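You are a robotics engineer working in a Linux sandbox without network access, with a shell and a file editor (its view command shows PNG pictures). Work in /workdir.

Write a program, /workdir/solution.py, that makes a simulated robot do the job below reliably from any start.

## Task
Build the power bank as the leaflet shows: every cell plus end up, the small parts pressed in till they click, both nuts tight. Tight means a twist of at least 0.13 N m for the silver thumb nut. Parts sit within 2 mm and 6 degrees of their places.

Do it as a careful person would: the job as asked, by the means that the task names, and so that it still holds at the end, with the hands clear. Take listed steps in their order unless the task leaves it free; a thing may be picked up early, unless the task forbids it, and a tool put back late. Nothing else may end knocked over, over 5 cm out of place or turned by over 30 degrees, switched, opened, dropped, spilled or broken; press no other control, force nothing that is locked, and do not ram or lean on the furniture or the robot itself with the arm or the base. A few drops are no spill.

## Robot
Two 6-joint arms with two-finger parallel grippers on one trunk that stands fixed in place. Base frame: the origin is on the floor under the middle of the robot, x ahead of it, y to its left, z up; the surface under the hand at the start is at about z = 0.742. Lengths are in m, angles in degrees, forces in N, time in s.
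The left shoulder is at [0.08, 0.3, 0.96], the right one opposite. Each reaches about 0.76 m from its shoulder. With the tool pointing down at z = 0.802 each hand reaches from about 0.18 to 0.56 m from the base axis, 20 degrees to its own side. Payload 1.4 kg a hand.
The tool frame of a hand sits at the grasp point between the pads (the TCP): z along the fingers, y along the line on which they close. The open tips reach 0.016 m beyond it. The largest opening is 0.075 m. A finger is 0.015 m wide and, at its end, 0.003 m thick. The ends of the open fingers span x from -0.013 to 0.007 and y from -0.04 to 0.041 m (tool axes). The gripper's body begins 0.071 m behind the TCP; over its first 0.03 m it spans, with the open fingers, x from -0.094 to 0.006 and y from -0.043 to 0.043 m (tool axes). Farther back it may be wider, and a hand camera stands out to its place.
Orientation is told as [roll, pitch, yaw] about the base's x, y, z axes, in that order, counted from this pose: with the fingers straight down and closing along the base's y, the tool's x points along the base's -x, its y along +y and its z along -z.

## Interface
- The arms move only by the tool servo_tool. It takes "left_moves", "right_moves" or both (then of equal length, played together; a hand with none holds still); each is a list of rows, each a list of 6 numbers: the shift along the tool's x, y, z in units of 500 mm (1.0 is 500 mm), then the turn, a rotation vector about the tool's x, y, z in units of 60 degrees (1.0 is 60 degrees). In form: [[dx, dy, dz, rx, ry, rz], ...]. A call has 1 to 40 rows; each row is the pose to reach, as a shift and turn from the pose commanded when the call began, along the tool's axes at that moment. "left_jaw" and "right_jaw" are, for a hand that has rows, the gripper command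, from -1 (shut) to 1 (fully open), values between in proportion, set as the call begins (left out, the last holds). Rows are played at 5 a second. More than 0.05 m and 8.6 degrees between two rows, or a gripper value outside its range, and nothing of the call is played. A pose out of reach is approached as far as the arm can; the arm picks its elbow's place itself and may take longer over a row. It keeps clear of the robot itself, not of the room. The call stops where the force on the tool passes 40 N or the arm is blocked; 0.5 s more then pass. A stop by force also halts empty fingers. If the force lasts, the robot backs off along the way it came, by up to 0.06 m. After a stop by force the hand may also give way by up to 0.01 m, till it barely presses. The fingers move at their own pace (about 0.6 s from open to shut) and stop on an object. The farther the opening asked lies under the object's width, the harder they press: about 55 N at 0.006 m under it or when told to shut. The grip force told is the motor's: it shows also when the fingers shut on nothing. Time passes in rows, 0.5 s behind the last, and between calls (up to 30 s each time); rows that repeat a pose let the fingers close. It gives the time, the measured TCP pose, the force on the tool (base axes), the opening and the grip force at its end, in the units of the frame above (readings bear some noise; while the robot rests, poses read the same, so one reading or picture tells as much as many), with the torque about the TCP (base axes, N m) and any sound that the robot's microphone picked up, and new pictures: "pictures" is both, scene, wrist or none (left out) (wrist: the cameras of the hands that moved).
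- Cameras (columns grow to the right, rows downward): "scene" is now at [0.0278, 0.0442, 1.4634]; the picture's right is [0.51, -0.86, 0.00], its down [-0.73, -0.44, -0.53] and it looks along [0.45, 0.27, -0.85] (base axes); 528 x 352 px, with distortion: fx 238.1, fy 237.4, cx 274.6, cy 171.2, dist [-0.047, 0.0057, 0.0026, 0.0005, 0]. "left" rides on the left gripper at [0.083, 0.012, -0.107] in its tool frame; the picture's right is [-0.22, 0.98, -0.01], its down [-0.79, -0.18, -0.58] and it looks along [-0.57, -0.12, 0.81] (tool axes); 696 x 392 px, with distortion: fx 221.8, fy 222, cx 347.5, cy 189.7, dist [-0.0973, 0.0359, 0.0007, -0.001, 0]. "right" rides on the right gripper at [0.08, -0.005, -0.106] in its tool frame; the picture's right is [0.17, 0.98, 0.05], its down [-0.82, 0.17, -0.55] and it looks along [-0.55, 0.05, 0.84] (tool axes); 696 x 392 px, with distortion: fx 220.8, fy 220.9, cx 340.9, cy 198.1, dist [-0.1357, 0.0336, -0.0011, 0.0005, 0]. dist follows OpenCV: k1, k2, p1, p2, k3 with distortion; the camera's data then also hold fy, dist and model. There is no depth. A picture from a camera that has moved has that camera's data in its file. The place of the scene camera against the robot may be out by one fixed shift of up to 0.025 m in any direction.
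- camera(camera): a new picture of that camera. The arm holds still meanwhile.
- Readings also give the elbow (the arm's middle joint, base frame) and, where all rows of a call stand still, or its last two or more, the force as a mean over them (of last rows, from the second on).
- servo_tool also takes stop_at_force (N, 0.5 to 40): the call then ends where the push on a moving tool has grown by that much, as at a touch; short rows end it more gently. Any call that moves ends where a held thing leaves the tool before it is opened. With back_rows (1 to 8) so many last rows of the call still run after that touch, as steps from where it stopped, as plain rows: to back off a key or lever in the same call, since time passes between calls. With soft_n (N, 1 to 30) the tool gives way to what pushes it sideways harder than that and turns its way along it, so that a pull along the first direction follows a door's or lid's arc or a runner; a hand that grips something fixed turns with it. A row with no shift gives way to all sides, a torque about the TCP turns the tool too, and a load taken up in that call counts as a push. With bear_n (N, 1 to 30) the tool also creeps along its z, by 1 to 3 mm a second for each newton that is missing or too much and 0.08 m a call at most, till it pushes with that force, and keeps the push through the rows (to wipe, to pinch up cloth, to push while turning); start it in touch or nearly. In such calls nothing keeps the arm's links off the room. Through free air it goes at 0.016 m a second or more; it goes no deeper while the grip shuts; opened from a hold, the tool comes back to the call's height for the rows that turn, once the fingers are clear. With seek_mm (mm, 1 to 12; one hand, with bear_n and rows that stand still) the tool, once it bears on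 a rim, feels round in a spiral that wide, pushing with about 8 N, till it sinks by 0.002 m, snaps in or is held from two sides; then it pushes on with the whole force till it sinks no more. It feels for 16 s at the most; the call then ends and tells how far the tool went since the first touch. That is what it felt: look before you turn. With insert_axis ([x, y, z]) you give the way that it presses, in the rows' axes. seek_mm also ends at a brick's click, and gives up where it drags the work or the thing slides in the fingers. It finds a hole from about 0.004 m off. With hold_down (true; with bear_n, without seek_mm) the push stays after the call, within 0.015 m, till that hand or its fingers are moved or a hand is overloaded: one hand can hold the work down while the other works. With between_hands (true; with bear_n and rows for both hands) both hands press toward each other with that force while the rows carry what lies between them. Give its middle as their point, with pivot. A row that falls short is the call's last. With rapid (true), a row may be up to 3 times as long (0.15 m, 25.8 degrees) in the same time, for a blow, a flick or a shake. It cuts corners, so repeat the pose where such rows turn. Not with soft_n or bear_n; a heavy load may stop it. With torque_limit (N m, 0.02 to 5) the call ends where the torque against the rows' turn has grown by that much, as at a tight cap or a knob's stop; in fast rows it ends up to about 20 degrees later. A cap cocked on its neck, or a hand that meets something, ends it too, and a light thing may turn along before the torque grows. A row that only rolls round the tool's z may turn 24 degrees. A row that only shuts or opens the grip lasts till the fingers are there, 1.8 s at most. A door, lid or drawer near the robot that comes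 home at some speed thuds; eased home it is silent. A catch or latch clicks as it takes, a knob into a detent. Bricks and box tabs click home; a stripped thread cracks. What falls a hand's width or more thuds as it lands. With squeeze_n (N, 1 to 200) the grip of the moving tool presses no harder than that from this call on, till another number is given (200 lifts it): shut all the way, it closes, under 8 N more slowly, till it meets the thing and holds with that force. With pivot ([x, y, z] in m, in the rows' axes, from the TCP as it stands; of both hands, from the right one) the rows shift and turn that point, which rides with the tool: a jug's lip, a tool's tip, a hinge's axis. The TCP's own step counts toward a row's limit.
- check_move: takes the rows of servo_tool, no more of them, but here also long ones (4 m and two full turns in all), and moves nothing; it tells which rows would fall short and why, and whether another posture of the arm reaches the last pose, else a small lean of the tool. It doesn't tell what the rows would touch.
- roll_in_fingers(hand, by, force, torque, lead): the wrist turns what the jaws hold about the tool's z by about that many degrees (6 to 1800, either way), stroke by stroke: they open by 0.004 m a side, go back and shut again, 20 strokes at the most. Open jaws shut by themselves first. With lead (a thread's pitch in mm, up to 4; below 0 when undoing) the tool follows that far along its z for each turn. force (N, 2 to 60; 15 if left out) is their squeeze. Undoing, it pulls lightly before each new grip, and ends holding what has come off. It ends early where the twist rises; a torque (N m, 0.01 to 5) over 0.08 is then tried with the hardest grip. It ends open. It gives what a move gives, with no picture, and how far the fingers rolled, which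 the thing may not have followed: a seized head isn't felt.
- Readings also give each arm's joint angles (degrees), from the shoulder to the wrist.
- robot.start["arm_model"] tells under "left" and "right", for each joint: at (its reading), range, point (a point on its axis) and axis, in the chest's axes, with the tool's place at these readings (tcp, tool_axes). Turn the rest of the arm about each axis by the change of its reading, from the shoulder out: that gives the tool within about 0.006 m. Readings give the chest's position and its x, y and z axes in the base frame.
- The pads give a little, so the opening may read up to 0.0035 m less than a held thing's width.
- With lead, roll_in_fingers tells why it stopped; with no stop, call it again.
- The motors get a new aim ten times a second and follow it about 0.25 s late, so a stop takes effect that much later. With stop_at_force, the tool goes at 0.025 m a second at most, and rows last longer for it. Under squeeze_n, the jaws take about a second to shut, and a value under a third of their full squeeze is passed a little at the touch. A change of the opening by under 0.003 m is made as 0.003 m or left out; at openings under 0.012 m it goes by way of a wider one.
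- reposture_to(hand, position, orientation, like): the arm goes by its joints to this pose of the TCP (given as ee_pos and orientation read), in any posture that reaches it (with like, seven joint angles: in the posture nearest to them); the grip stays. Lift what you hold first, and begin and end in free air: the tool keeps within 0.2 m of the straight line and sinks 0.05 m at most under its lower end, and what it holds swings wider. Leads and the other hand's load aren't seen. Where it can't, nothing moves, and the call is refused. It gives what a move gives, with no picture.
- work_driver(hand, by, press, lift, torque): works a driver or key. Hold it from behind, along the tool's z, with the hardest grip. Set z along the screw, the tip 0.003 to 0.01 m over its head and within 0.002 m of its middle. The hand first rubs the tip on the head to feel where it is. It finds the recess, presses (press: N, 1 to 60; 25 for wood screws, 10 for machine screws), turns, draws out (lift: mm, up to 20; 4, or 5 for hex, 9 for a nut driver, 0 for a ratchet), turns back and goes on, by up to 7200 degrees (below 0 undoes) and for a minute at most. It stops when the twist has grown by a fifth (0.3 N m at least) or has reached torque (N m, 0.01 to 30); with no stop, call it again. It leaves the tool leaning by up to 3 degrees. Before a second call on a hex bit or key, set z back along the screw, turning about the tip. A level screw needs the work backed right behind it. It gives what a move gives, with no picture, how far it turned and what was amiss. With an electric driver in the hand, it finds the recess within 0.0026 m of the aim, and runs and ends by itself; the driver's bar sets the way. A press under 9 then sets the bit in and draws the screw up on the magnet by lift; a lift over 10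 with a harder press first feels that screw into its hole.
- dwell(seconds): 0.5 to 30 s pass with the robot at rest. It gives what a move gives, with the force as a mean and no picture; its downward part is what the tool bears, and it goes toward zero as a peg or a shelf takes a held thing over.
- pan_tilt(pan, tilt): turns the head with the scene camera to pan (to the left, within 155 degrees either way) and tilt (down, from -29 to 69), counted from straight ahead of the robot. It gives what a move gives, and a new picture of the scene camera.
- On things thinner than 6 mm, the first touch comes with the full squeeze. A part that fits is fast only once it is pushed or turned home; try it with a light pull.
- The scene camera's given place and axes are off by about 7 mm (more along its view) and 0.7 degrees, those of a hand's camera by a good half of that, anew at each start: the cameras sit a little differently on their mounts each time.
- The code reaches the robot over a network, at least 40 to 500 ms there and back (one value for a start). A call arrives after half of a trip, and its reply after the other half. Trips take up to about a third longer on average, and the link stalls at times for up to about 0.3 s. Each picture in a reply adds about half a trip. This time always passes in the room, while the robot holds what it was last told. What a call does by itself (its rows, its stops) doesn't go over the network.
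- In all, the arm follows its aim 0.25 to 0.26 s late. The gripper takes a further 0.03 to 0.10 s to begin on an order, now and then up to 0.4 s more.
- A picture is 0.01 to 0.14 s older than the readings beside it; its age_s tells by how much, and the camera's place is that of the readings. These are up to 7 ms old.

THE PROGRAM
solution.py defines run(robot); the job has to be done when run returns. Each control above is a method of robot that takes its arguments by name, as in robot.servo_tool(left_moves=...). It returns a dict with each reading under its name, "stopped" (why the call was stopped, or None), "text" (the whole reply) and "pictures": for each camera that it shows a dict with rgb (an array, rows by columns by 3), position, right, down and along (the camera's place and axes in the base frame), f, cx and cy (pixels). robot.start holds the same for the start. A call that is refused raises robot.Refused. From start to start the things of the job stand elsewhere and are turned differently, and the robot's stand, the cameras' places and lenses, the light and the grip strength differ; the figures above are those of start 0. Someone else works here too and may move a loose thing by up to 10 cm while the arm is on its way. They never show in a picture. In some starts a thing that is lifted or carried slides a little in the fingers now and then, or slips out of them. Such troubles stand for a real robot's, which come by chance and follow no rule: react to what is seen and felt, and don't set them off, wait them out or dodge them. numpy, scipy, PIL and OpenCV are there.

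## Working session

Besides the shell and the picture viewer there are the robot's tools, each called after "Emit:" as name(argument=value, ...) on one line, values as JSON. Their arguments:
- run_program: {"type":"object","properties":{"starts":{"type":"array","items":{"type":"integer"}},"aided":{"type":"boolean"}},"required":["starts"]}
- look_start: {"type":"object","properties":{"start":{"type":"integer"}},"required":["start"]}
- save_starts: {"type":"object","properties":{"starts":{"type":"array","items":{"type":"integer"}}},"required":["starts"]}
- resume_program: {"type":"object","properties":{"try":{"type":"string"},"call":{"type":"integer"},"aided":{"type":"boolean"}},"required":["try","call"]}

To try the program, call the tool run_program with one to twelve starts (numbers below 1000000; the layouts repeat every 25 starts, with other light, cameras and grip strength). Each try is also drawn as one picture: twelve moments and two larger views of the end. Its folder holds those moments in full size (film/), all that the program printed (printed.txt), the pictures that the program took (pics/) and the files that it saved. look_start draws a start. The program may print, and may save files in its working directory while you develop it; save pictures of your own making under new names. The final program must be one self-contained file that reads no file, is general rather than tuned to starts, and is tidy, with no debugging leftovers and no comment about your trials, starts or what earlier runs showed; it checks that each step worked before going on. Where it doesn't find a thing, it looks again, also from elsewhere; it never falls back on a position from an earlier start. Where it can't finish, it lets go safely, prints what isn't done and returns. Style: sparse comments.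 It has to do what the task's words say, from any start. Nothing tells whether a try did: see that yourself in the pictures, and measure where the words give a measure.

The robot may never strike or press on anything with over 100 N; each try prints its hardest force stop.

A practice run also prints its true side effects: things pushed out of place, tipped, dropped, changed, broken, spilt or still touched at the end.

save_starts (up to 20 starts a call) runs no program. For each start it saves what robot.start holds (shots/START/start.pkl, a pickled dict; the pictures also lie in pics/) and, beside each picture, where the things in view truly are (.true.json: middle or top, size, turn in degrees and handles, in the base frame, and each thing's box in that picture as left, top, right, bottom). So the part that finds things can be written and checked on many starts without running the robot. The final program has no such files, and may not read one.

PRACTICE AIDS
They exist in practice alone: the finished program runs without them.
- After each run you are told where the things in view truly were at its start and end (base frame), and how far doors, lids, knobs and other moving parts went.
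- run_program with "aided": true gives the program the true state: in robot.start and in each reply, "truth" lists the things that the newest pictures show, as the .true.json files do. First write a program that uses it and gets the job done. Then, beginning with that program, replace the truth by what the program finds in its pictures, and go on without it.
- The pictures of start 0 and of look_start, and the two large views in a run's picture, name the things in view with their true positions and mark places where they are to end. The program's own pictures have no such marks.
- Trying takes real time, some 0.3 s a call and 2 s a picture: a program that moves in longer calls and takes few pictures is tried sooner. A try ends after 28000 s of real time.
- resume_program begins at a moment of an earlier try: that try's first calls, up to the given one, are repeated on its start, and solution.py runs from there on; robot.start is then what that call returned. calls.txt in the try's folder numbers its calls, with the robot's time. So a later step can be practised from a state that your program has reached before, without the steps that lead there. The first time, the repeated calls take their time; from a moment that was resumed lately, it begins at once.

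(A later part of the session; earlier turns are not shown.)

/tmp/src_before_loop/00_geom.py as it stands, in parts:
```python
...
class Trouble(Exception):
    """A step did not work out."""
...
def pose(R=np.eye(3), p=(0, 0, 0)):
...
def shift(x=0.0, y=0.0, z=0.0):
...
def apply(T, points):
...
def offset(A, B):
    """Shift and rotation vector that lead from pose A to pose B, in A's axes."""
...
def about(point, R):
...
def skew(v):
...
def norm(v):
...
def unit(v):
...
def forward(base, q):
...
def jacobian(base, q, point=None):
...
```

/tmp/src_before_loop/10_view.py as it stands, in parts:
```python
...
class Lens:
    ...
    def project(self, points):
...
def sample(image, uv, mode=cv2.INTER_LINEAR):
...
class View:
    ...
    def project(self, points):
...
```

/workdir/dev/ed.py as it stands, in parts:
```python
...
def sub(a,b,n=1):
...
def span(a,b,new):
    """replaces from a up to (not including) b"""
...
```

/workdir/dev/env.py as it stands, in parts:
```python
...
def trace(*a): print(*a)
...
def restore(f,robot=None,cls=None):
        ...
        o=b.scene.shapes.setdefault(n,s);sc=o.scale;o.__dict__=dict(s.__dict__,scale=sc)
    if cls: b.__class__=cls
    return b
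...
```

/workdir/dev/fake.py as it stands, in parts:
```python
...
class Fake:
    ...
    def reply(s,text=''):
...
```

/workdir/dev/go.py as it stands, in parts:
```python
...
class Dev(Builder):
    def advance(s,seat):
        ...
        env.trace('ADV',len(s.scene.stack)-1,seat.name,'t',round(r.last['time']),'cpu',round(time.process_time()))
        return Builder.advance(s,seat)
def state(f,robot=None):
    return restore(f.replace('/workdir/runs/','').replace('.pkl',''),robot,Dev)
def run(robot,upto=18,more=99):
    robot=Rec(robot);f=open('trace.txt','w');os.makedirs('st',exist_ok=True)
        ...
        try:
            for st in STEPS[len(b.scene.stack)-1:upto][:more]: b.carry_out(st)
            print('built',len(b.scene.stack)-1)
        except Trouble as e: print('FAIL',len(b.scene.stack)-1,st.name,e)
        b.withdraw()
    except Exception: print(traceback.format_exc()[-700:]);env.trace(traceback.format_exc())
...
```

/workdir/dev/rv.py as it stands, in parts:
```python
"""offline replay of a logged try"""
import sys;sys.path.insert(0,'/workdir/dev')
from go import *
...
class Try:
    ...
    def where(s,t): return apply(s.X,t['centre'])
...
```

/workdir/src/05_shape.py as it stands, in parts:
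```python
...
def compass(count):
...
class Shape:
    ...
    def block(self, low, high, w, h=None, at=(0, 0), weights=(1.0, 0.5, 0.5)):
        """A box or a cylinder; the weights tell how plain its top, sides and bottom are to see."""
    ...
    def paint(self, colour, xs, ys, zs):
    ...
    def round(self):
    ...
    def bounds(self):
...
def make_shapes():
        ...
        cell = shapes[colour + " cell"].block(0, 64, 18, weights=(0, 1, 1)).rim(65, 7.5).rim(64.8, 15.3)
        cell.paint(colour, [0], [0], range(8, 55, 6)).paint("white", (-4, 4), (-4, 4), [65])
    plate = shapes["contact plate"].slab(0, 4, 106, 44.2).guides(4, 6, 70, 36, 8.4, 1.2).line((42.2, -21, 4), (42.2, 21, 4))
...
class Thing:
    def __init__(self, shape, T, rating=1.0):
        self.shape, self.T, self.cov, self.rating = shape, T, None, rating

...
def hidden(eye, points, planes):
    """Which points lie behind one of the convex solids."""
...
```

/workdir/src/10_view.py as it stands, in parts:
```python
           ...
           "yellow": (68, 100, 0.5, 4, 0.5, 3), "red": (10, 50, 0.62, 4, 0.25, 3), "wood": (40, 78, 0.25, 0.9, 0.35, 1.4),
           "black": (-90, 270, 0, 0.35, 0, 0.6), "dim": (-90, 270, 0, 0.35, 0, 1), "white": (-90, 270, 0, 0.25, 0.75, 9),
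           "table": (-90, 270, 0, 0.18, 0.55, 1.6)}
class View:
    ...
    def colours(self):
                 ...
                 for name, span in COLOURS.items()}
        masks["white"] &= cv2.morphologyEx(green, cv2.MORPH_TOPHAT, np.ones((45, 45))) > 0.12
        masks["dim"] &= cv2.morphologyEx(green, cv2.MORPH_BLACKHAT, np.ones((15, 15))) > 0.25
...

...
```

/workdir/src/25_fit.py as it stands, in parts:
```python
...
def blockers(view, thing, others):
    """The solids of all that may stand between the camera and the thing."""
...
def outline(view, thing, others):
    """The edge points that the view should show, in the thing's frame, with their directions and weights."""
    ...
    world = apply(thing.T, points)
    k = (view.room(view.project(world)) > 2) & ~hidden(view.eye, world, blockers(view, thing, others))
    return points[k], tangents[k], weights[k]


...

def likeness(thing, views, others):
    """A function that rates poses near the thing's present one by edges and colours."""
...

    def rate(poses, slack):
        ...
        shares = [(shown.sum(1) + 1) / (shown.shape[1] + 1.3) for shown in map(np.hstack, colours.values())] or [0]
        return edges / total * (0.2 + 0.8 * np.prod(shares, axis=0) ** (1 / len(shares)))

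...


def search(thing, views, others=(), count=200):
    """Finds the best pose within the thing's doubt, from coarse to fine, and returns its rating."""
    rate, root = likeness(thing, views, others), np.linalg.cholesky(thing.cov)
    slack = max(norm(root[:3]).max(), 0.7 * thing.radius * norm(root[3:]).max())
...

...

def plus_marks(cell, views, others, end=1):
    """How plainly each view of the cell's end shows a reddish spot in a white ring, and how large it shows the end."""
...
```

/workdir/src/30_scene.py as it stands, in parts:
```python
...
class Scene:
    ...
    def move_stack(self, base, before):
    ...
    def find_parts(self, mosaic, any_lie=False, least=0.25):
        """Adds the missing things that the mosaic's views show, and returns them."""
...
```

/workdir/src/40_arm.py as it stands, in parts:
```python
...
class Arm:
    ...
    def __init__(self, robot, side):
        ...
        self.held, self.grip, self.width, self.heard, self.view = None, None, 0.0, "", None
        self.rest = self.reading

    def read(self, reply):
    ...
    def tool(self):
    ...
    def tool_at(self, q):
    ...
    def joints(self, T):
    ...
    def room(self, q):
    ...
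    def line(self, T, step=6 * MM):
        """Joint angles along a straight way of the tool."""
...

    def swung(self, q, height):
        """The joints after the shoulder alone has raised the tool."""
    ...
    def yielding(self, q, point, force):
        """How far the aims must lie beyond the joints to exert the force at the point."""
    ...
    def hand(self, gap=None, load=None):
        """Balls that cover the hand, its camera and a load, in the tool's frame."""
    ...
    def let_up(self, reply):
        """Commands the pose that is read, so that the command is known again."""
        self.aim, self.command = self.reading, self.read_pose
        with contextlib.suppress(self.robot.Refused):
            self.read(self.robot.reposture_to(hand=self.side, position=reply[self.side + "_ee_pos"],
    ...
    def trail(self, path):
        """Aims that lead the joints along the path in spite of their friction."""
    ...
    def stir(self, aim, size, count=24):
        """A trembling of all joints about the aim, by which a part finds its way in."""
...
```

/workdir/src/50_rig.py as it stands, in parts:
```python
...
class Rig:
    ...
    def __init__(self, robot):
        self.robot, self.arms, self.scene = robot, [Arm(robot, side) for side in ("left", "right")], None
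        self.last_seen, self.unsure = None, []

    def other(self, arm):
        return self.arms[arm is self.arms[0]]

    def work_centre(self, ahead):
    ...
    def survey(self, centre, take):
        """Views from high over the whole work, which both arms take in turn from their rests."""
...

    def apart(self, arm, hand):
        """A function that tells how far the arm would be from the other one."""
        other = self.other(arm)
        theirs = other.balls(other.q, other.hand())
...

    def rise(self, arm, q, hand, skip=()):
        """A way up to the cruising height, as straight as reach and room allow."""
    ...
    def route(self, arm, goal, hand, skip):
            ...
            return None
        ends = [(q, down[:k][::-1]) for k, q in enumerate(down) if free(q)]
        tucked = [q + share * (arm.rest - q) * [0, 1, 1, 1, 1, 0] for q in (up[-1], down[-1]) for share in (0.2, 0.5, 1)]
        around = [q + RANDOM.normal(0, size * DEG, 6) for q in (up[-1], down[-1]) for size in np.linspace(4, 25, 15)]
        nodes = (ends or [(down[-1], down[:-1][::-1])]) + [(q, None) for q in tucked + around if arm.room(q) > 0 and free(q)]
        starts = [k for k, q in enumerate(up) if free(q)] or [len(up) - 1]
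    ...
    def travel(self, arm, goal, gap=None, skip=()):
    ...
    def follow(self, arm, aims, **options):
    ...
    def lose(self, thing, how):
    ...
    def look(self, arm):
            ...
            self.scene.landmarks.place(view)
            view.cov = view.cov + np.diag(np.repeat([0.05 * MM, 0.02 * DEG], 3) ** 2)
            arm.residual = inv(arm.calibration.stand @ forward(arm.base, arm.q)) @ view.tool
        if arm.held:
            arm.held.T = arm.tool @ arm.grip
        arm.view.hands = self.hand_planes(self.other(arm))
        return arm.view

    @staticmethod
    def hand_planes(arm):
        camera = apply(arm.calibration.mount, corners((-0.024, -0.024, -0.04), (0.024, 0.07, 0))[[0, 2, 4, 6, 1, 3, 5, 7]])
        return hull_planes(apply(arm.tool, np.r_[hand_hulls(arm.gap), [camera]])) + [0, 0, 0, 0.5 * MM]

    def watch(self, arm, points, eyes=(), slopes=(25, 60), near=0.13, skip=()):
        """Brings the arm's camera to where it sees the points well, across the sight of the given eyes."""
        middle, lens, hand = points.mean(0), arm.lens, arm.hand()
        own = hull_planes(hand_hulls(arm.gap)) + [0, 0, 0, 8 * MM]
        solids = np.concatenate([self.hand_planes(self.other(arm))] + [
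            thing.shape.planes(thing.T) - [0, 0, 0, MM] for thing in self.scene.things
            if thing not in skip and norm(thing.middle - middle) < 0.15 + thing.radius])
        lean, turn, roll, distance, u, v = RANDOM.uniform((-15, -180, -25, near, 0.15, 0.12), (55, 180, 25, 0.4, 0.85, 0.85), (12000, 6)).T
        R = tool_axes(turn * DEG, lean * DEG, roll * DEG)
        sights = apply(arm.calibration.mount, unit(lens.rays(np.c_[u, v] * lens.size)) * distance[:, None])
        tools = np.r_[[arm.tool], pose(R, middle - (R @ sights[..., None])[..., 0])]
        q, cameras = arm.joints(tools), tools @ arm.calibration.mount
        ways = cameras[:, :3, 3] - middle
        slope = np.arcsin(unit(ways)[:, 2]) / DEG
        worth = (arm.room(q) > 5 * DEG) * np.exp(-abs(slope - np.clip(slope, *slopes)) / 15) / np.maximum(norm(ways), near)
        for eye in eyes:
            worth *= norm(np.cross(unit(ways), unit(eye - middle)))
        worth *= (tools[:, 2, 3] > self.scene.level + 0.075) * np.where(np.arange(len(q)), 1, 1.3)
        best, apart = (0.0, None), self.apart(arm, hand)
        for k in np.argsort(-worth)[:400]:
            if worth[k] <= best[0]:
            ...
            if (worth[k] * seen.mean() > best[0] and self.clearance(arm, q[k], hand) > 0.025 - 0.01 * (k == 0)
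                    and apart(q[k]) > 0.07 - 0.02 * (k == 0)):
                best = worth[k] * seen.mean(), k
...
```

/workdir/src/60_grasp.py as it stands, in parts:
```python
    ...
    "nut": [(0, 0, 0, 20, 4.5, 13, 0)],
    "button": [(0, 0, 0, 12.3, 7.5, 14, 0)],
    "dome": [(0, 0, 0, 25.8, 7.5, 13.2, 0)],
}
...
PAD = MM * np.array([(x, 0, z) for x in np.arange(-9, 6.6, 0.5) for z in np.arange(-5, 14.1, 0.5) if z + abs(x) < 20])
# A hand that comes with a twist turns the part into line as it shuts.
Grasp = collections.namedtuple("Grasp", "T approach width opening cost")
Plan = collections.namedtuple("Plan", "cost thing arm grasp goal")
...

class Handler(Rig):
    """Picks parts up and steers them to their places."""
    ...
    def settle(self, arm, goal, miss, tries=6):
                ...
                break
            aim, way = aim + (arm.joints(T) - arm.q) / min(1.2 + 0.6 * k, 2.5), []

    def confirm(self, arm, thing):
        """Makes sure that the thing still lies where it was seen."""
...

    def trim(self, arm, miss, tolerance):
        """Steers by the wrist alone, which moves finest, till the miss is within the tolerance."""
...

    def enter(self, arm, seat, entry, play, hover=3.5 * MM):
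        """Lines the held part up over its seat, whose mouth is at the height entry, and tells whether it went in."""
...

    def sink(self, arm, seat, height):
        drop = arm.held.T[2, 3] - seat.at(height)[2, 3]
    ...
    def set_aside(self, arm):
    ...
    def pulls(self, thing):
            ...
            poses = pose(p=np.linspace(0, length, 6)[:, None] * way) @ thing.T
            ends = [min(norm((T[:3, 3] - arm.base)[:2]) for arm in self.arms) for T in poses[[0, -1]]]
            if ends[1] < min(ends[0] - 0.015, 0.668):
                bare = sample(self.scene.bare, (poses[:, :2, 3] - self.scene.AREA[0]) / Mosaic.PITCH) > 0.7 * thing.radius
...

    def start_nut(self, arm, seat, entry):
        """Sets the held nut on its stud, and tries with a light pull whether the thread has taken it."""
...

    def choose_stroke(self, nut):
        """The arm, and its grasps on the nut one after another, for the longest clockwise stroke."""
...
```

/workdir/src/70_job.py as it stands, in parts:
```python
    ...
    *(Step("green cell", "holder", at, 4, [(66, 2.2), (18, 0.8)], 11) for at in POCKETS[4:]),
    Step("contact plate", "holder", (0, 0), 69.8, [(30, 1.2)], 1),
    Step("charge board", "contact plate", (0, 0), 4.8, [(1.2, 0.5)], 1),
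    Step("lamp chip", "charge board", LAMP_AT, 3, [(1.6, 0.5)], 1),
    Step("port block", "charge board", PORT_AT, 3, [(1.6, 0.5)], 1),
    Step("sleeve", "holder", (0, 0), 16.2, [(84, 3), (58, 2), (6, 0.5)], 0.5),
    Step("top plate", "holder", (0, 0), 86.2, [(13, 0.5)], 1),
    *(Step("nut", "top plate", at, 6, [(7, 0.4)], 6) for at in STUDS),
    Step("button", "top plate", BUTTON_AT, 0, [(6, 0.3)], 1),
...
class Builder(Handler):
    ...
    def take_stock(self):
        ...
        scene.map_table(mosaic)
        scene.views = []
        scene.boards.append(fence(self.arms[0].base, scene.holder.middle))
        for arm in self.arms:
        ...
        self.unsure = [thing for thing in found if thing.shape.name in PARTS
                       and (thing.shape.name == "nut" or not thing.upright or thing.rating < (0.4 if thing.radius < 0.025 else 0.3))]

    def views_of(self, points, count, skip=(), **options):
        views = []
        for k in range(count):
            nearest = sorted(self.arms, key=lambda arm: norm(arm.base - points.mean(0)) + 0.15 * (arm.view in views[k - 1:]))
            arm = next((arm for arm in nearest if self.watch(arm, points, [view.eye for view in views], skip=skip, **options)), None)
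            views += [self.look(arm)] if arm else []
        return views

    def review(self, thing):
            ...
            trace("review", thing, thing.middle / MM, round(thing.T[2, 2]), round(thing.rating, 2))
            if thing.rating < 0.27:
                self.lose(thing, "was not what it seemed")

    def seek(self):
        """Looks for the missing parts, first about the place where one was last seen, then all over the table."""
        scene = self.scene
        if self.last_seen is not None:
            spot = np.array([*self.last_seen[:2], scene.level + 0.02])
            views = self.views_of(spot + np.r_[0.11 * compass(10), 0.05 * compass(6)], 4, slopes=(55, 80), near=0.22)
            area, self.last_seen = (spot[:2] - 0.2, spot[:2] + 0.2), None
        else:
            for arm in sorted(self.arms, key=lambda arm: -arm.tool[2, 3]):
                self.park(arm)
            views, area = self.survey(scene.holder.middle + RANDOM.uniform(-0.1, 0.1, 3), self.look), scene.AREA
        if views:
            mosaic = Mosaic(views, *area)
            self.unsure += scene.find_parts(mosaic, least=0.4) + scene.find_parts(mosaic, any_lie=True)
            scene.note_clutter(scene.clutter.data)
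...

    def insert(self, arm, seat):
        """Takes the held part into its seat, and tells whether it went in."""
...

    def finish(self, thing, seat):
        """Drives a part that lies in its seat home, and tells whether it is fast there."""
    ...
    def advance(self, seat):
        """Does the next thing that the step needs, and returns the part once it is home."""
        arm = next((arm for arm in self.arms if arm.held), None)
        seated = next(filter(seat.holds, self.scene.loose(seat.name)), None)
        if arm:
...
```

View /workdir/v/a.png

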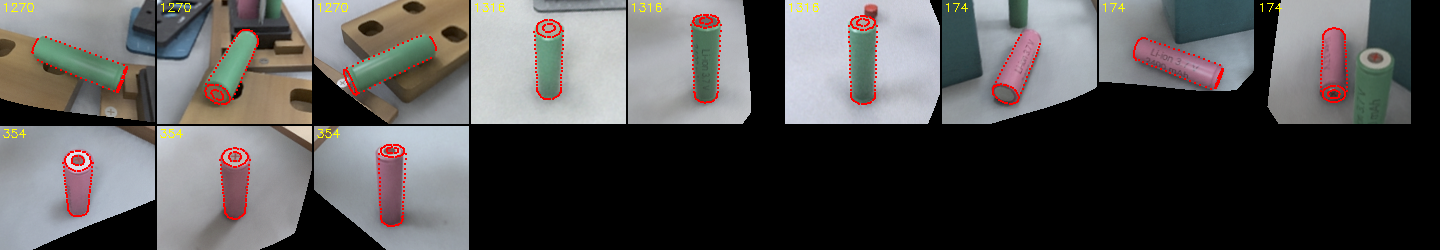

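```bash
cd /workdir && cp -r src /tmp/src_043 && cat > /tmp/e.py <<'E'
import sys;sys.path.insert(0,'/workdir/dev')
from ed import *
span('def plus_marks(',None,'''def polarity(cell, views, others):
    """Votes for the cell's top being its plus end, which has a reddish spot in a white ring; the other end is plain."""
    shifts, votes = np.array(list(itertools.product(np.arange(-2, 2.1, 0.8), repeat=3))) * [1, 1, 2], 0.0
    for view, end in itertools.product(views, (1, -1)):
        pattern = np.r_[1.2 * compass(4), 5.7 * compass(8)] + (32.5 + 32.5 * end) * UP
        disc, discs = (apply(cell.T, cell.shape.scale * (pattern + by)) for by in (0, shifts[:, None]))
        size = end * unit(view.eye - disc[0]) @ cell.T[:3, 2] * view.lens.f[0] * MM / norm(view.eye - disc[0])
        if size > 0.42 and view.room(view.project(disc)).all() and not hidden(view.eye, disc, blockers(view, cell, others)).any():
            tint = np.log(sample(view.tone, view.project(discs)) + 0.06) @ [1, -1.5, 0]
            votes += end * size * np.clip(10 * (tint[:, :4].mean(1) - tint[:, 4:].max(1)).max() - 1.7, -1, 2)
    return votes
''')
# stops
sub('''        self.aim, self.command = self.reading, self.read_pose
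        with contextlib''','''        for arm in (self, self.partner)[:2 if reply["stopped"] else 1]:
            arm.read(reply)
            arm.aim, arm.command = arm.reading, arm.read_pose
        with contextlib''')
sub('''        self.rest = self.reading
''','''        self.rest, self.partner, self.sure_grip = self.reading, None, None
''')
sub('''        self.last_seen, self.unsure = None, []

    def other(self, arm):
        return self.arms[arm is self.arms[0]]
''','''        self.arms[1].partner, self.arms[0].partner = self.arms
        self.last_seen, self.unsure, self.focus = None, [], None
''')
sub('self.other(arm)','arm.partner',0)
sub('''    def swung(self, q, height):''','''    def towards(self, T):
        """The small joint step that brings the tool to the pose, damped where the arm is stretched."""
        weights = np.repeat([1, 0.15], 3)
        J = jacobian(self.base, self.q) * weights[:, None]
        error = (offset(self.tool, T).reshape(2, 3) @ self.tool[:3, :3].T).ravel() * weights
        return np.linalg.solve(J.T @ J + 0.025 ** 2 * np.eye(6), J.T @ error)

    def swung(self, q, height):''')
sub('''            self.look(arm)
            trace("   miss"''','''            self.look(arm)
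            arm.bias += 0.15 * np.clip(aim - arm.reading - arm.bias, -0.3 * DEG, 0.3 * DEG)
            trace("   miss"''')
sub('aim + (arm.joints(T) - arm.q) / min(1.2 + 0.6 * k, 2.5), []','aim + arm.towards(T) / min(1.2 + 0.4 * k, 2), []')
# apart and watch
span('    def apart(self, arm, hand):','    def rise(','''    @staticmethod
    def distance_from(arm):
        """A function that tells how far sets of balls are from the arm."""
        theirs = arm.balls(arm.q, arm.hand())
        large, tree = theirs[theirs[:, 3] > 0.02], cKDTree(theirs[:, :3])

        def distance(points, radii):
            to_large = (norm(points[..., None, :] - large[:, :3]) - large[:, 3]).min(-1)
            return (np.minimum(to_large, tree.query(points, distance_upper_bound=0.13)[0] - 8 * MM) - radii).min(-1)

        return distance

    def apart(self, arm, hand):
        """A function that tells how far the arm would be from the other one."""
        distance, few = self.distance_from(arm.partner), np.r_[hand[::4], hand[hand[:, 3] > 0.02]]

        def apart(q):
            balls = arm.balls(q, few)
            return distance(balls[:, :3], balls[:, 3])

        return apart

''')
sub('''        best, apart = (0.0, None), self.apart(arm, hand)
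        for k in np.argsort(-worth)[:400]:''','''        best, apart, order = (0.0, None), self.apart(arm, hand), np.argsort(-worth)[:np.count_nonzero(worth)][:3000]
        few = np.r_[hand[::40], hand[hand[:, 3] > 0.02], [(*-HAND, 0.05)]]
        spots = apply(tools[order], few[:, :3])
        order = order[(self.distance_from(arm.partner)(spots, few[:, 3]) > 0.065 - 0.02 * (order == 0))
                      & ~self.scene.inside(spots - 0.02 * UP, None).any(-1)]
        for k in order[:500]:''')
sub('apart(q[k]) > 0.07 - 0.02 * (k == 0)','apart(q[k]) > 0.06 - 0.015 * (k == 0)')
sub('''            view.cov = view.cov + np.diag(np.repeat([0.05 * MM, 0.02 * DEG], 3) ** 2)
            arm.residual''','''            view.cov = view.cov + np.diag(np.repeat([0.05 * MM, 0.02 * DEG], 3) ** 2)
            if self.focus and view.support < 40:
                others = [thing for thing in self.scene.things if thing is not self.focus]
                fit([Thing(self.focus.shape, self.focus.T).doubt(0.2, 0.1, 0.01, 0.2)], [view], others, loose_views=True)
            arm.residual''')
sub('''        masks["white"] &= cv2.morphologyEx(green, cv2.MORPH_TOPHAT, np.ones((45, 45))) > 0.12''',
'''        masks["white"] &= cv2.morphologyEx(green, cv2.MORPH_TOPHAT, np.ones((45, 45))) > np.where(green > -0.2, 0.12, 0.45)''')
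sub('"white": (-90, 270, 0, 0.25, 0.75, 9)','"white": (-90, 270, 0, 0.25, 0.45, 9)')
sub('''        cell.paint(colour, [0], [0], range(8, 55, 6)).paint("white", (-4, 4), (-4, 4), [65])''','''        cell.paint(colour, [0], [0], range(8, 58, 6))''')
sub('(view.room(view.project(world)) > 2) & ~hidden(view.eye, world, blockers','(view.room(view.project(world)) > 1) & ~hidden(view.eye, world, blockers')
sub('''def likeness(thing, views, others):''','''def likeness(thing, views, others, colour_weight=0.8):''')
sub('(0.2 + 0.8 * np.prod(shares, axis=0) ** (1 / len(shares)))','(1 - colour_weight * (1 - np.prod(shares, axis=0) ** (1 / len(shares))))')
sub('def search(thing, views, others=(), count=200):','def search(thing, views, others=(), count=200, colour_weight=0.8):')
sub('rate, root = likeness(thing, views, others), np','rate, root = likeness(thing, views, others, colour_weight), np')
sub('# A hand that comes with a twist turns the part into line as it shuts.\n','')
span('    def confirm(self','    def trim(','''    def confirm(self, arm, thing, near=False):
        """Makes sure that the thing still lies where it was seen; from near, the hand's shadow leaves less to judge by."""
        views, before = [self.look(arm)], thing.T
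        others = [other for other in self.scene.things if other is not thing]
        fit([thing.doubt(1.5 if near else 3, 0.5, 0.5, 3)], views, others)
        rating = likeness(thing, views, others)(thing.T[None], 0)[0]
        for flat, turn, gain in (5, 6, 1.15), (15, 15, 1.4):
            if rating < 0.4:
                rival = Thing(thing.shape, before).doubt(flat, 0.5, 0.5, turn)
                better = search(rival, views, others, 400)
                if better > max(gain * rating, 0.3 if near or flat > 5 else 0.15):
                    fit([rival.doubt(2, 0.5, 0.5, 3)], views, others)
                    thing.T, rating = rival.T, better
        trace("  seen", (thing.T - before)[:3, 3] / MM, round(rating, 2), round(thing.agreement, 2), round(arm.view.support))
        if rating < 0.15 and not near and not thing.reviewed:
            self.lose(thing, "is no longer where it was")
        if norm(thing.T[:3, 3] - before[:3, 3]) > (4 if near else 7) * MM:
            self.unsure.append(thing)
            raise Trouble(f"the {thing} has moved")
        thing.reviewed = False

    def pick(self, plan):
        _, thing, arm, grasp, _ = plan
        above = self.rise(arm, arm.joints(thing.T @ grasp.approach), arm.hand(grasp.opening), [thing])
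        self.travel(arm, above[min(3, len(above) - 1)], grasp.opening)
        self.confirm(arm, thing)
        T = thing.T @ grasp.approach
        allowed = MM * np.array([1.5, 1.5, 1.5 if T[2, 3] > self.scene.level + 0.05 and thing.radius > 0.03 else 0.6])
        self.settle(arm, arm.joints(T), lambda: (abs(arm.tool - T)[:3, 3] / allowed).max())
        self.confirm(arm, thing, near=True)
        self.follow(arm, [arm.aim] * 9, gap=0, squeeze_n=6)
        self.follow(arm, [arm.aim] * 2, gap=0, squeeze_n=30)
        trace("  gap", arm.gap / MM, round(grasp.width / MM, 1))
        if not -4 * MM < arm.gap - grasp.width < 2 * MM:
            self.follow(arm, [arm.aim] * 4, gap=max(grasp.opening, arm.gap + 8 * MM))
            self.back_off(arm, thing)
            self.lose(thing, "was not caught well")
        # The shutting fingers centre the part and turn it into line.
        grip = inv(self.look(arm).tool) @ thing.T
        pinch = grip @ grasp.T
        grip = shift(y=-pinch[1, 3]) @ about(pinch[:3, 3], cv2.Rodrigues(np.cross(pinch[:3, 1], [0, 1, 0]))[0]) @ grip
        arm.held, arm.grip, arm.sure_grip, arm.width = thing, grip, grip, arm.gap
        self.gauge(arm, slips=[(0.5, 0.5)])
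        arm.sure_grip = arm.grip

    def gauge(self, arm, base=None, slips=((1.5, 2), (4, 8))):
        """Finds the held part, and with both cameras the base that it goes on, in new pictures."""
        views, held, things, trials = [self.look(a) for a in (arm, arm.partner)[:2 if base else 1]], arm.held, self.scene.things, []
        if base:
            before = base.T
            fit([base.doubt(0.7, 0.1, 0.01, 0.7)], views, things, loose_views=True)
            self.scene.move_stack(base, before)
        R, p = inv(arm.grip)[:3, :3], inv(arm.grip)[:3, 3]
        for slide, swing in slips:
            lever = np.block([[R, skew(p) @ R], [0 * R, R]]) * np.r_[MM * np.array([slide, 0.6, slide]), DEG * np.array([0.7, swing, 0.7])]
            held.T, held.cov = arm.view.tool @ arm.sure_grip, lever @ lever.T
            rating = search(held, views, things, colour_weight=0.35)
            trials.append((0.87 * rating - 0.03 if trials else rating, held.T, held.cov, bool(trials)))
            if rating > 0.55:
                break
        held.rating, held.T, held.cov, slid = max(trials, key=lambda trial: trial[0])
        fit([held], views, things, (2, 1.5))
        trace("   gauge", offset(arm.sure_grip, inv(arm.view.tool) @ held.T) / np.repeat([MM, DEG], 3), [round(100 * t[0]) for t in trials], round(held.agreement, 2), base and (offset(before, base.T)[[0, 1, 5]] / [MM, MM, DEG], round(float(base.agreement), 2), [len(outline(v, held, things)[0]) for v in views], round(norm(views[1].eye - held.middle), 2)))
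        arm.residual = inv(arm.calibration.stand @ forward(arm.base, arm.q)) @ arm.view.tool
        arm.grip = inv(arm.tool) @ held.T
        if slid and held.rating > 0.3 or base and likeness(held, views[1:], things, 0.35)(held.T[None], 0)[0] > 0.35:
            arm.sure_grip = arm.grip

''')
sub('self.shape, self.T, self.cov, self.rating = shape, T, None, rating','self.shape, self.T, self.cov, self.rating, self.reviewed = shape, T, None, rating, False')
span('    def enter(self','    def sink(','''    def line_up(self, arm, goal, tolerance, hover=3.5 * MM):
        """Brings the held part to where the shoulder alone can lower it into the pose; returns the aim for that."""
        held = arm.held

        def landing(q):
            return arm.swung(q, (goal - arm.tool_at(q) @ arm.grip)[2, 3])

        def miss(q):
            return aside(held.shape, arm.tool_at(landing(q)) @ arm.grip, goal)

        self.settle(arm, arm.swung(arm.joints(goal @ inv(arm.grip)), hover),
                    lambda: max(abs(miss(arm.q)).max(), abs(held.T[2, 3] - goal[2, 3] - hover)) / (2.5 * MM))
        self.trim(arm, miss, tolerance)
        return arm.aim + landing(arm.q) - arm.q

    def lower(self, arm, touch, height):
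        """Lowers the shoulder past the aim for a touch, against its friction, till the tool has sunk by the height."""
        down, level = arm.swung(arm.q, -MM) - arm.q, arm.tool[2, 3] - height
        for lead in DEG * np.array([0.9, 1.25, 1.6]):
            self.follow(arm, np.linspace(arm.aim, touch + 4 * down + lead * SHOULDER_ONLY, 7))
            if arm.tool[2, 3] < level + 0.7 * MM:
                break

    def enter(self, arm, seat, entry, play):
        """Lines the held part up over its seat, whose mouth is at the height entry, and tells whether it went in."""
        held = arm.held

        def inside():
            self.look(arm)
            depth = seat.at(entry)[2, 3] - apply(held.T, ends(held.shape))[:, 2].max()
            trace("   depth", offset(seat.at(entry), held.T) / np.repeat([MM, DEG], 3), arm.force)
            beside = abs(aside(held.shape, held.T, seat.at())).max()
            if entry < 2.5 * MM:
                return depth > -MM and beside < play + 0.5 * MM
            return depth > 2 * MM and beside < play + 1.5 * MM

        self.gauge(arm, seat.base)
        if not self.can_hold(arm, seat.at(seat.release), -2.5 * MM):
            return False
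        touch = self.line_up(arm, seat.at(entry), max(0.6 * play, 0.5 * MM))
        self.lower(arm, touch, (held.T - seat.at(entry))[2, 3])
        if inside():
            return True
        if entry > 2.5 * MM:
            self.follow(arm, arm.stir(touch, 2.2, 36) + np.linspace(-2, 4.5, 36)[:, None] * (arm.swung(arm.q, -MM) - arm.q))
        return inside()

''')
sub('''class Handler(Rig):''','''def ends(shape):
    return shape.bounds() * [not shape.round, 0, 0]


def aside(shape, T, goal):
    return (apply(T, ends(shape)) - apply(goal, ends(shape)))[:, :2].ravel()


class Handler(Rig):''')
sub('''            ends = [min(norm((T[:3, 3] - arm.base)[:2]) for arm in self.arms) for T in poses[[0, -1]]]
            if ends[1] < min(ends[0] - 0.015, 0.668):''','''            first, last = (min(norm((T[:3, 3] - arm.base)[:2]) for arm in self.arms) for T in poses[[0, -1]])
            if last < min(first - 0.015, 0.668):''')
sub('ends = [(q, down[:k][::-1])','goals = [(q, down[:k][::-1])');sub('nodes = (ends or','nodes = (goals or')
span('    def start_nut(','    def choose_stroke','')
sub('[(7, 0.4)], 6)','[(7.5, 0.4)], 4)')
sub('"button": [(0, 0, 0, 12.3, 7.5, 14, 0)]','"button": [(0, 0, 0, 12.3, 8.5, 14, 0)]');sub('25.8, 7.5, 13.2','25.8, 8, 13.2')
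span('    def insert(self','    def finish(','''    def pass_mouth(self, arm, seat, mouth, play):
        """Tries again and again, with the other hand's camera at new places, and tells whether the part went in."""
        for attempt in range(8):
            if attempt in (3, 6):
                self.escort(arm, seat, self.look(arm.partner).eye)
            if self.enter(arm, seat, mouth, play):
                return True
        return False

    def escort(self, arm, seat, *eyes):
        """Brings the other hand's camera to where it sees the held part and its seat."""
        held, eye = arm.held, self.look(arm).eye
        edges = held.shape.balls()[::len(held.shape.balls()) // 24, :3]
        points = np.r_[apply(held.T, edges), apply(seat.at(seat.mouths[-1, 0]), edges[::2])]
        self.watch(arm.partner, points, [eye, *eyes], (15, 40) if seat.base.shape.name == "top plate" else (25, 60), skip=[held])

    def insert(self, arm, seat):
        """Takes the held part into its seat, and tells whether it went in."""
        thing = arm.held
        self.look(arm)
        if not self.can_hold(arm, seat.at(seat.release), -2.5 * MM):
            return False
        if seat.miss(thing)[0] > 4 * MM or seat.miss(thing)[2] > 5 * DEG:
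            self.travel(arm, arm.joints(seat.at(seat.hover) @ inv(arm.grip)))
        self.escort(arm, seat)
        arm.heard, self.focus = "", seat.base
        for (mouth, play), depth in zip(seat.mouths, [*seat.mouths[1:, 0] + 6 * MM, seat.release]):
            if seat.miss(thing)[1] > mouth - 3 * MM and not self.pass_mouth(arm, seat, mouth, play):
                return False
            self.sink(arm, seat, depth)
            self.look(arm)
        if seat.name in SNAPS and not thing.shape.round:
            seat.clicked = arm.clicked or self.push(arm, thing.middle, gap=0, squeeze_n=50)
        elif seat.miss(thing)[1] > seat.release + 1.5 * MM and not arm.clicked:
            self.push(arm, thing.middle, (5, 10), gap=0, squeeze_n=50)
        seat.clicked = seat.name in SNAPS and arm.clicked
        return True

    def inspect(self, thing, seat):
        """Finds the part in or on its seat, with both cameras."""
        views, before = [self.look(arm) for arm in self.arms], seat.base.T
        fit([seat.base.doubt(0.7, 0.1, 0.01, 0.7)], views, self.scene.things)
        self.scene.move_stack(seat.base, before)
        trials, others = [], [other for other in self.scene.things if other is not thing]
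        for T, doubt, trust in (seat.nearest(thing), (0.7, 1.5, 1, 1), 1), (thing.T, (0.7, 1.5, 1, 1), 0.95), (thing.T, (2, 2, 8, 3), 0.8):
            trials.append(Thing(thing.shape, T).doubt(*doubt))
            trials[-1].rating = search(trials[-1], views, others, colour_weight=0.6) * trust
        best = max(trials, key=merit)
        fit([best], views, others, (2, 1.5))
        thing.T, thing.rating = best.T, best.rating
        trace("  inspect", thing, offset(seat.nearest(thing), thing.T) / np.repeat([MM, DEG], 3), [round(100 * t.rating) for t in trials], round(thing.rating, 2), round(best.agreement, 2))
        if thing.rating < 0.16 and not seat.clicked:
            self.lose(thing, "is not to be seen in its place")

''')
sub('''        if seat.name in SNAPS and not thing.shape.round:
            seat.clicked = arm.clicked or self.push(arm, thing.middle, gap=0, squeeze_n=50)
''','''        if seat.name in SNAPS and not thing.shape.round and not arm.clicked:
            self.push(arm, thing.middle, gap=0, squeeze_n=50)
''')
sub('''        arm = next((arm for arm in self.arms if arm.held), None)
''','''        arm, self.focus = next((arm for arm in self.arms if arm.held), None), None
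''')
sub('''            if thing.rating < 0.27:
                self.lose(thing, "was not what it seemed")
''','''            if thing.rating < 0.27:
                self.lose(thing, "was not what it seemed")
            thing.reviewed = thing.rating > 0.35
        if "cell" in thing.shape.name:
            self.find_plus_end(thing, views)

    def find_plus_end(self, cell, views):
        length, across = 65 * cell.shape.scale, [cell.middle + np.cross(cell.T[:3, 2], UP)] * 2
        for z in length + 2 * MM, -2 * MM:
            if abs(polarity(cell, views, self.scene.things)) < 0.5 and abs(cell.T[2, 2]) < 0.9:
                views = views + self.views_of(apply(cell.T, 5 * MM * compass(6) + z * UP), 1, eyes=across, slopes=(25, 45))
        trace("polarity", round(polarity(cell, views, self.scene.things), 2))
        if polarity(cell, views, self.scene.things) < -0.3 * cell.upright:
            cell.T = cell.T @ pose(rot(0, np.pi), length * UP)
''')
sub('def views_of(self, points, count, skip=(), **options):','def views_of(self, points, count, skip=(), eyes=(), **options):')
sub('[view.eye for view in views], skip=skip','[*eyes, *(view.eye for view in views)], skip=skip')
sub('''        scene.views = []
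        scene.boards''','''        scene.boards''')
sub('''or not thing.upright or thing.rating < (0.4 if thing.radius < 0.025 else 0.3))]
''','''or not thing.upright or thing.rating < (0.4 if thing.radius < 0.025 else 0.3)
                            or "cell" in thing.shape.name and polarity(thing, scene.views, scene.things) < 0.3)]
        scene.views = []
''')
sub('''            views, area = self.survey(scene.holder.middle + RANDOM.uniform(-0.1, 0.1, 3), self.look), scene.AREA
''','''            views, area = self.survey(scene.holder.middle + RANDOM.uniform(-0.1, 0.1, 3), self.look), scene.AREA
            self.setbacks += 1
''')
sub('scene.find_parts(mosaic, least=0.4) + scene.find_parts(mosaic, any_lie=True)','scene.find_parts(mosaic, least=0.4) + scene.find_parts(mosaic, True, 0.25 - 0.01 * self.setbacks)')
E
python /tmp/e.py; cat dev/t1.py dev/mk.py | cut -c1-260; ls runs/off | head -30 | tr '\n' ' '
```

```text
from t7 import *
def state(s):
    if s in(12,13,14,16,17,18,19,20,21,22,23,24):
        run=f'022_start{s}';b=restore(run+'/s0',None,Builder);TR=truth_of(run)
        for v in b.scene.views: v.__dict__.pop('colours',0)
        return b.scene,TR+[t for t in tab.things(s) if t['name'] not in {u['name'] for u in TR}]
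    L,cal,V=survey_views(f'/workdir/runs/010_start{s}');return Scene(V),tab.things(s)
if __name__=='__main__':
  ims=[]
  for s in map(int,sys.argv[2:]):
    L=[];env.trace=lambda *a:L.append(a);sc,TR=state(s);t0=time.time()
    m=Mosaic(sc.views,*sc.AREA);sc.find_holder(m);sc.find_parts(m);sc.find_parts(m,True)
    import io,contextlib;o=io.StringIO()
    with contextlib.redirect_stdout(o): compare(sc,TR)
    print(s,round(time.time()-t0),o.getvalue().strip().split('BAD')[1].replace('.0',''),*[f'{t.shape.name[:3]}{round(100*t.rating)}'+('' if t.T[2,2]>.9 else f'^{t.T[2,2]:.0f}') for t in sc.things if t.rating<.45 or t.T[2,2]<.9],(offset(sc.things[1].T,sc.holder
    if 'v' in sys.argv[1]: print('    ',*[f'{str(n)[:2]}{r}' for a in L[-999:] if a[0]=='found' for n,r in a[-1][-2:]])
"""saves a surveyed Builder for each layout"""
from t1 import *
class R0: pass
for s in map(int,sys.argv[1:]):
    L=[];env.trace=lambda *a:L.append(a)
    if s<12:
        D,cal,V=survey_views(f'/workdir/runs/010_start{s}');r=R0();r.start=D[0];b=Builder(r);b.scene=Scene(V)
        for a in b.arms: a.calibration=cal[a.side];a.reading=a.aim=a.aim_for(a.rest);a.command=forward(a.base,a.aim);a.gap=.02
    else: b=restore(f'022_start{s}/s0' if s!=15 else '016_start15/s0',None,Builder)
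    sc=b.scene;b.last_seen=None;b.unsure=[];sc.risers=[]
    for v in sc.views: v.__dict__.pop('colours',0)
    m=Mosaic(sc.views,*sc.AREA);sc.find_holder(m);sc.find_parts(m);sc.find_parts(m,True);sc.map_table(m);sc.views=[]
    print(s,sc.missing(),[(t,round(t.T[2,2])) for t in sc.things if not t.upright],len(sc.clutter.data),end='; ',flush=True)
    if s in(22,3): print([a[1:] for a in L if a[0]==' lies' and str(a[1]) in('nut','pink cell')][:5])
    b.robot=R0();b.robot.n=0;os.makedirs('/workdir/runs/off',exist_ok=True)
    with contextlib.redirect_stdout(None): save(b,f'/workdir/runs/off/{s}')
0.pkl 1.pkl 10.pkl 11.pkl 12.pkl 13.pkl 14.pkl 15.pkl 16.pkl 17.pkl 18.pkl 19.pkl 2.pkl 20.pkl 21.pkl 22.pkl 23.pkl 24.pkl 3.pkl 4.pkl 5.pkl 6.pkl 7.pkl 8.pkl 9.pkl 
```

```bash
cd /workdir && python - <<'E'
import sys;sys.path.insert(0,'/workdir/dev')
from ed import *
sub('thing.reviewed = thing.rating > 0.35','thing.reviewed = thing.rating > 0.35 and self.setbacks > 0')
E
echo "Thing.reviewed=False;Rig.focus=None" >> dev/env.py; sed -i 's/^    if cls: b.__class__=cls/    b.arms[1].partner,b.arms[0].partner=b.arms\n    for a in b.arms: a.__dict__.setdefault("sure_grip",a.grip)\n    if cls: b.__class__=cls/' dev/env.py
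time ( (python dev/t1.py q 0 1 2 3 4 5 6 7 8 9 10 11 > /tmp/o1 2>&1 &) ; python dev/t1.py q 12 13 14 16 17 18 19 20 21 22 23 24 > /tmp/o2 2>&1; while pgrep -f dev/t1.py >/dev/null; do sleep 2; done ); cat /tmp/o1 /tmp/o2 | cut -c1-200
```

```text
0 35  [] missing [] cha41 por41 nut45 [-0.1 -0. ]
1 34  [] missing [] cha39 [0. 0.]
2 32  [] missing [] rac43 [-0.1 -0.1]
3 37  [] missing [] sle45 cha37 nut43 pin45^0 [0.  0.2]
4 35  [] missing [] cha43 lam44 nut44 [-0.2 -0. ]
5 32  [] missing [] rac41 cha36 [0.  0.2]
6 34  [] missing [] rac41 con44 cha39 lam31 nut45 nut30 [-0.2 -0.5]
7 31  [] missing [] cha36 nut44 [0. 0.]
8 30  [] missing [] rac40 gre44 cha39 [-0.1  0.1]
9 35  [] missing [] rac39 cha37 but39 [-0.1 -0.2]
10 30  [] missing [] rac44 cha36 [-0.1  0. ]
11 56  [] missing [] cha40 nut42 [-0. -0.]
12 34  [] missing [] sle41 cha35 nut31 [-0.1 -0.1]
13 34  [] missing [] rac38 pin41 pin40 gre43 gre42 sle35 cha38 [-0.1  0. ]
14 33  [] missing [] sle44 cha36 nut44 nut44 [-0.3  0.2]
16 34  [] missing [] rac36 pin44 cha41 nut44 nut37 [-0.2  0.1]
17 33  [] missing [] pin43 cha41 por43^-1 [0.2 0.1]
18 33  [] missing [] rac45 pin37 pin33 gre45 gre43 cha36 por41 nut40 [-0.1 -0.1]
19 35  [] missing [] pin44 pin44 gre42 sle42 cha31 por40 nut40 [-0.1  0. ]
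20 35  [('green cell', [1, 4, 1]), ('sleeve', [-0, 4, 0])] missing [] gre41 cha41 nut44 [-0.1 -0.1]
21 34  [] missing [] pin43 pin41 cha33 [ 0. -0.]
22 32  [] missing [] cha44 [-0.   0.1]
23 34  [] missing [] cha39 nut34 [-0. -0.]
24 30  [] missing [] rac44 cha42 [ 0.  -0.2]
real	9m24.627s
user	6m26.438s
sys	0m0.913s
```

```bash
cd /workdir && python - <<'E'
s=open('dev/go.py').read()
s=s.replace("def run(robot,upto=18,more=99):","class Cap(Exception): pass\ndef run(robot,upto=18,more=99,job=None,cap=4800):\n    Dev.cap=cap+robot.start['time']")
s=s.replace("        return Builder.advance(s,seat)","        if r.last['time']>s.cap: raise Cap(len(s.scene.stack)-1)\n        return Builder.advance(s,seat)")
s=s.replace("""            for st in STEPS[len""","""            st=STEPS[0]
            if job: job(b);more=0
            for st in STEPS[len""")
s=s.replace("        b.withdraw()","        except Cap as e: print('CAP',e)\n        b.withdraw()")
open('dev/go.py','w').write(s)
E
cat > dev/x1.py <<'E'
from go import *
import go
def plain(b,arm,goal,count=36,top=4.5):
    touch=b.line_up(arm,goal,.6*MM);b.lower(arm,touch,(arm.held.T-goal)[2,3]);yield
    b.follow(arm,arm.stir(touch,2.2,count)+np.linspace(-2,top,count)[:,None]*(arm.swung(arm.q,-MM)-arm.q));yield
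def seek(b,arm,goal):
    touch=b.line_up(arm,goal,.6*MM);b.lower(arm,touch,(arm.held.T-goal)[2,3]);yield
    arm.play([arm.aim]*3,bear_n=6,seek_mm=3,insert_axis=(-arm.tool[2,:3]).tolist());d=b.robot.last;env.trace('SEEK',d['text'][:300].replace('\n','|'));yield
    arm.let_up(d)
def hook(b,arm,goal,lean,short,lead,force,size):
    def peg(ahead,angle,height): return shift(*MM*(ahead*way+height*UP))@about(goal[:3,3],cv2.Rodrigues(np.cross(UP,way)*angle*DEG)[0])@goal
    way=unit(np.cross(arm.tool[:3,1],UP))
    if arm.room(arm.joints(peg(0,lean,0)@inv(arm.grip)))<3*DEG: way=-way;env.trace('REV')
    start=peg(-short,lean,.5);touch=b.line_up(arm,start,.7*MM);b.lower(arm,touch,(arm.held.T-start)[2,3]);yield
    k=np.arange(48);path=arm.joints(np.array([start]+[peg(*x) for x in zip(np.interp(k,[2,16,32,42],[-short,lead,lead,0]),np.interp(k,[16,34],[lean,0]),np.interp(k,[25,42],[0,-4]))])@inv(arm.grip))
    b.follow(arm,arm.stir(touch,size,48)+path[1:]-path[0]+arm.yielding(arm.q,goal[:3,3],-force*UP));yield
VAR={'plain':(plain,),'long':(plain,78,9),'seek':(seek,),'h1':(hook,14,1.5,5,1.5,1.3),'h2':(hook,14,1.5,10,3,1.3),'h3':(hook,20,1.2,6,2,1.9)}
def special(b):
    Z={'contact plate':69.8,'port block':77.6,'nut':92.2,'dome':86.2,'button':86.2,'lamp chip':77.6,'charge board':74.6}
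    for st in STEPS[8:12]+STEPS[14:15]+STEPS[16:]:
        seat=Seat(st._replace(base='holder',z=Z[st.name]),b.scene);b.setbacks=0
        for k in range(14):
            try:
                if not b.unsure and b.last_seen is None and not any(a.held for a in b.arms):
                    bad=[t for t in b.scene.loose(st.name) if not t.upright or not b.choose_grasp(t,t.T,MM,MM).arm]
                    if not bad:
                        if k>3 or b.setbacks: print('special ok',st.name,k)
                        break
                    loose=b.scene.loose;b.scene.loose=lambda n=None:bad[:1] if n else loose()
                    try: env.trace('SPECIAL',bad);b.fetch(seat)
                    finally: del b.scene.loose
                elif any(a.held for a in b.arms): b.set_aside(next(a for a in b.arms if a.held))
                else: b.advance(seat)
            except Trouble as e: env.trace('TROUBLE',e);b.setbacks+=1
            if b.setbacks>5: break
        if k==13 or b.setbacks>5: print('special FAILED',st.name)
def job(b):
    special(b)
    for st in STEPS[12:14]: b.carry_out(st)
    seat=Seat(STEPS[16],b.scene);b.setbacks=0
    for k in range(8):
        if any(a.held for a in b.arms): break
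        try: b.advance(seat)
        except Trouble as e: env.trace('TROUBLE',e)
    arm=next(a for a in b.arms if a.held);b.travel(arm,arm.joints(seat.at(seat.hover)@inv(arm.grip)));b.escort(arm,seat);b.focus=seat.base
    rng=np.random.default_rng(b.robot.n);entry=seat.mouths[0,0];out=[]
    for k in range(24):
        if b.robot.last['time']>1500: break
        if k%6==0: names=rng.permutation(list(VAR))
        name=names[k%6];off=rot(2,rng.uniform(0,7))[:,0]*MM;b.gauge(arm,seat.base);D=[]
        for _ in VAR[name][0](b,arm,shift(*off)@seat.at(entry),*VAR[name][1:]):
            b.look(arm);w=unit(np.cross(arm.tool[:3,1],UP));D.append(np.array([w,np.cross(UP,w),UP])@(arm.held.T-seat.at(entry))[:3,3]/MM)
        env.trace('TRIAL',name,round(np.arcsin(arm.tool[:3,2]@w)/DEG),*D,arm.force);out.append(name+'+-'[int(D[-1][2]>-2.5)])
        b.follow(arm,arm.trail(arm.line(shift(z=-D[-1][2]*MM+6*MM)@arm.tool,1.5*MM)))
    print(*sorted(out))
def run(robot): go.run(robot,job=job,cap=1500)
E
cat dev/sol_dev.py; sed 's/\bgo\b/x1/g' dev/sol_dev.py > solution.py; cat dev/fake.py | head -40 | cut -c1-220; cat dev/plan.py | cut -c1-200 | head -14
```

```text
import sys
sys.path.insert(0, '/workdir/dev')
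import go
def run(robot): go.run(robot)
from env import *
class Fake:
    """kinematic stand-in for smoke tests"""
    class Refused(Exception): pass
    def __init__(s): s.n=0;s.truth=[];s.rows=0
    def bind(s,b):
        s.b=b;s.cmd={a.side:a.command for a in b.arms};s.gap={a.side:a.gap for a in b.arms};return b
    def tr(s,k): return ''
    def reply(s,text=''):
        r={'text':text,'heard':text,'stopped':None};s.n+=1
        for a in s.b.arms:
            q=inverse(a.base,s.cmd[a.side])-a.bias;T=forward(a.base,q);k=-a.outward
            j=q*[k,1,1,1,k,k]+[0,0,0,0,np.pi/2,0]
            r.update({a.side+'_joint angles':np.insert(j,2,0)/DEG,a.side+'_orientation':Rotation.from_matrix(T[:3,:3]*[-1,1,-1]).as_euler('xyz',degrees=True),a.side+'_ee_pos':T[:3,3],
               a.side+'_finger_gap':s.gap[a.side],a.side+'_force':[0,0,0],a.side+'_ft_torque':[0,0,0]})
        return r
    def servo_tool(s,**kw):
        for a in s.b.arms:
            rows=kw.get(a.side+'_moves')
            if rows:
                assert len(rows)<=40;s.rows+=len(rows)
                s.cmd[a.side]=s.cmd[a.side]@nudge(np.array(rows[-1])*np.repeat([.5,60*DEG],3))
                if a.side+'_jaw' in kw:
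                    g=(kw[a.side+'_jaw']+1)*.0375
                    if g==0 and s.gap[a.side]>0:
                        P=apply(a.tool,PAD[::7]);ys=np.arange(0,.037,.00025)
                        g=max([2*ys[k].max() for t in s.b.scene.things if t.shape.name in PARTS and norm(t.middle-a.tool[:3,3])<t.radius+.02 for k in [t.shape.distance(t.T,P[:,None]+ys[:,None]*a.tool[:3,1]).min(0)<0] if 
                    s.gap[a.side]=g and (getattr(s,'width',g) if kw[a.side+'_jaw']==-1 else g)
        return s.reply('click')
    def camera(s,camera):
        a=s.b.arms[camera=='right'];L=a.lens;r=s.reply()
        r['pictures']={camera:dict(rgb=np.full((L.size[1],L.size[0],3),128,np.uint8),f=L.f[0],fy=L.f[1],cx=L.centre[0],cy=L.centre[1],dist=L.dist)};return r
def begin(robot,state,cls=None):
    from rec import Rec
    fake=robot is None;robot=Fake() if fake else Rec(robot);b=restore(state,robot,cls or Builder)
    for v in b.scene.views: v.__dict__.pop('colours',0)
    if fake: robot.bind(b)
    return robot,b
from fake import *
import env,traceback
class V0: support=99
class Dry(Builder):
    def look(s,a):
        v=a.view=V0();v.tool=a.tool;v.eye=(a.tool@a.calibration.mount)[:3,3]
        if a.held: a.held.T=a.tool@a.grip
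        return v
    def confirm(s,*a): pass
    def gauge(s,a,*x,**k): s.look(a)
    def review(s,t): s.unsure.remove(t);t.T=shift(*t.middle[:2])@max((spin(2,k*DEG)@resting(t.shape,R,s.scene.level) for R in t.shape.lies for k in range(0,360,5)),key=lambda T:T[:3,2]@t.T[:3,2])
    def inspect(s,t,seat): t.T=seat.nearest(t)
    def settle(s,a,goal,miss,tries=0): s.make_room(a,[goal]);s.follow(a,[a.aim_for(goal)]);s.look(a)
    def enter(s,a,seat,m,p): s.settle(a,a.joints(seat.at(m)@inv(a.grip)),0);return True
```

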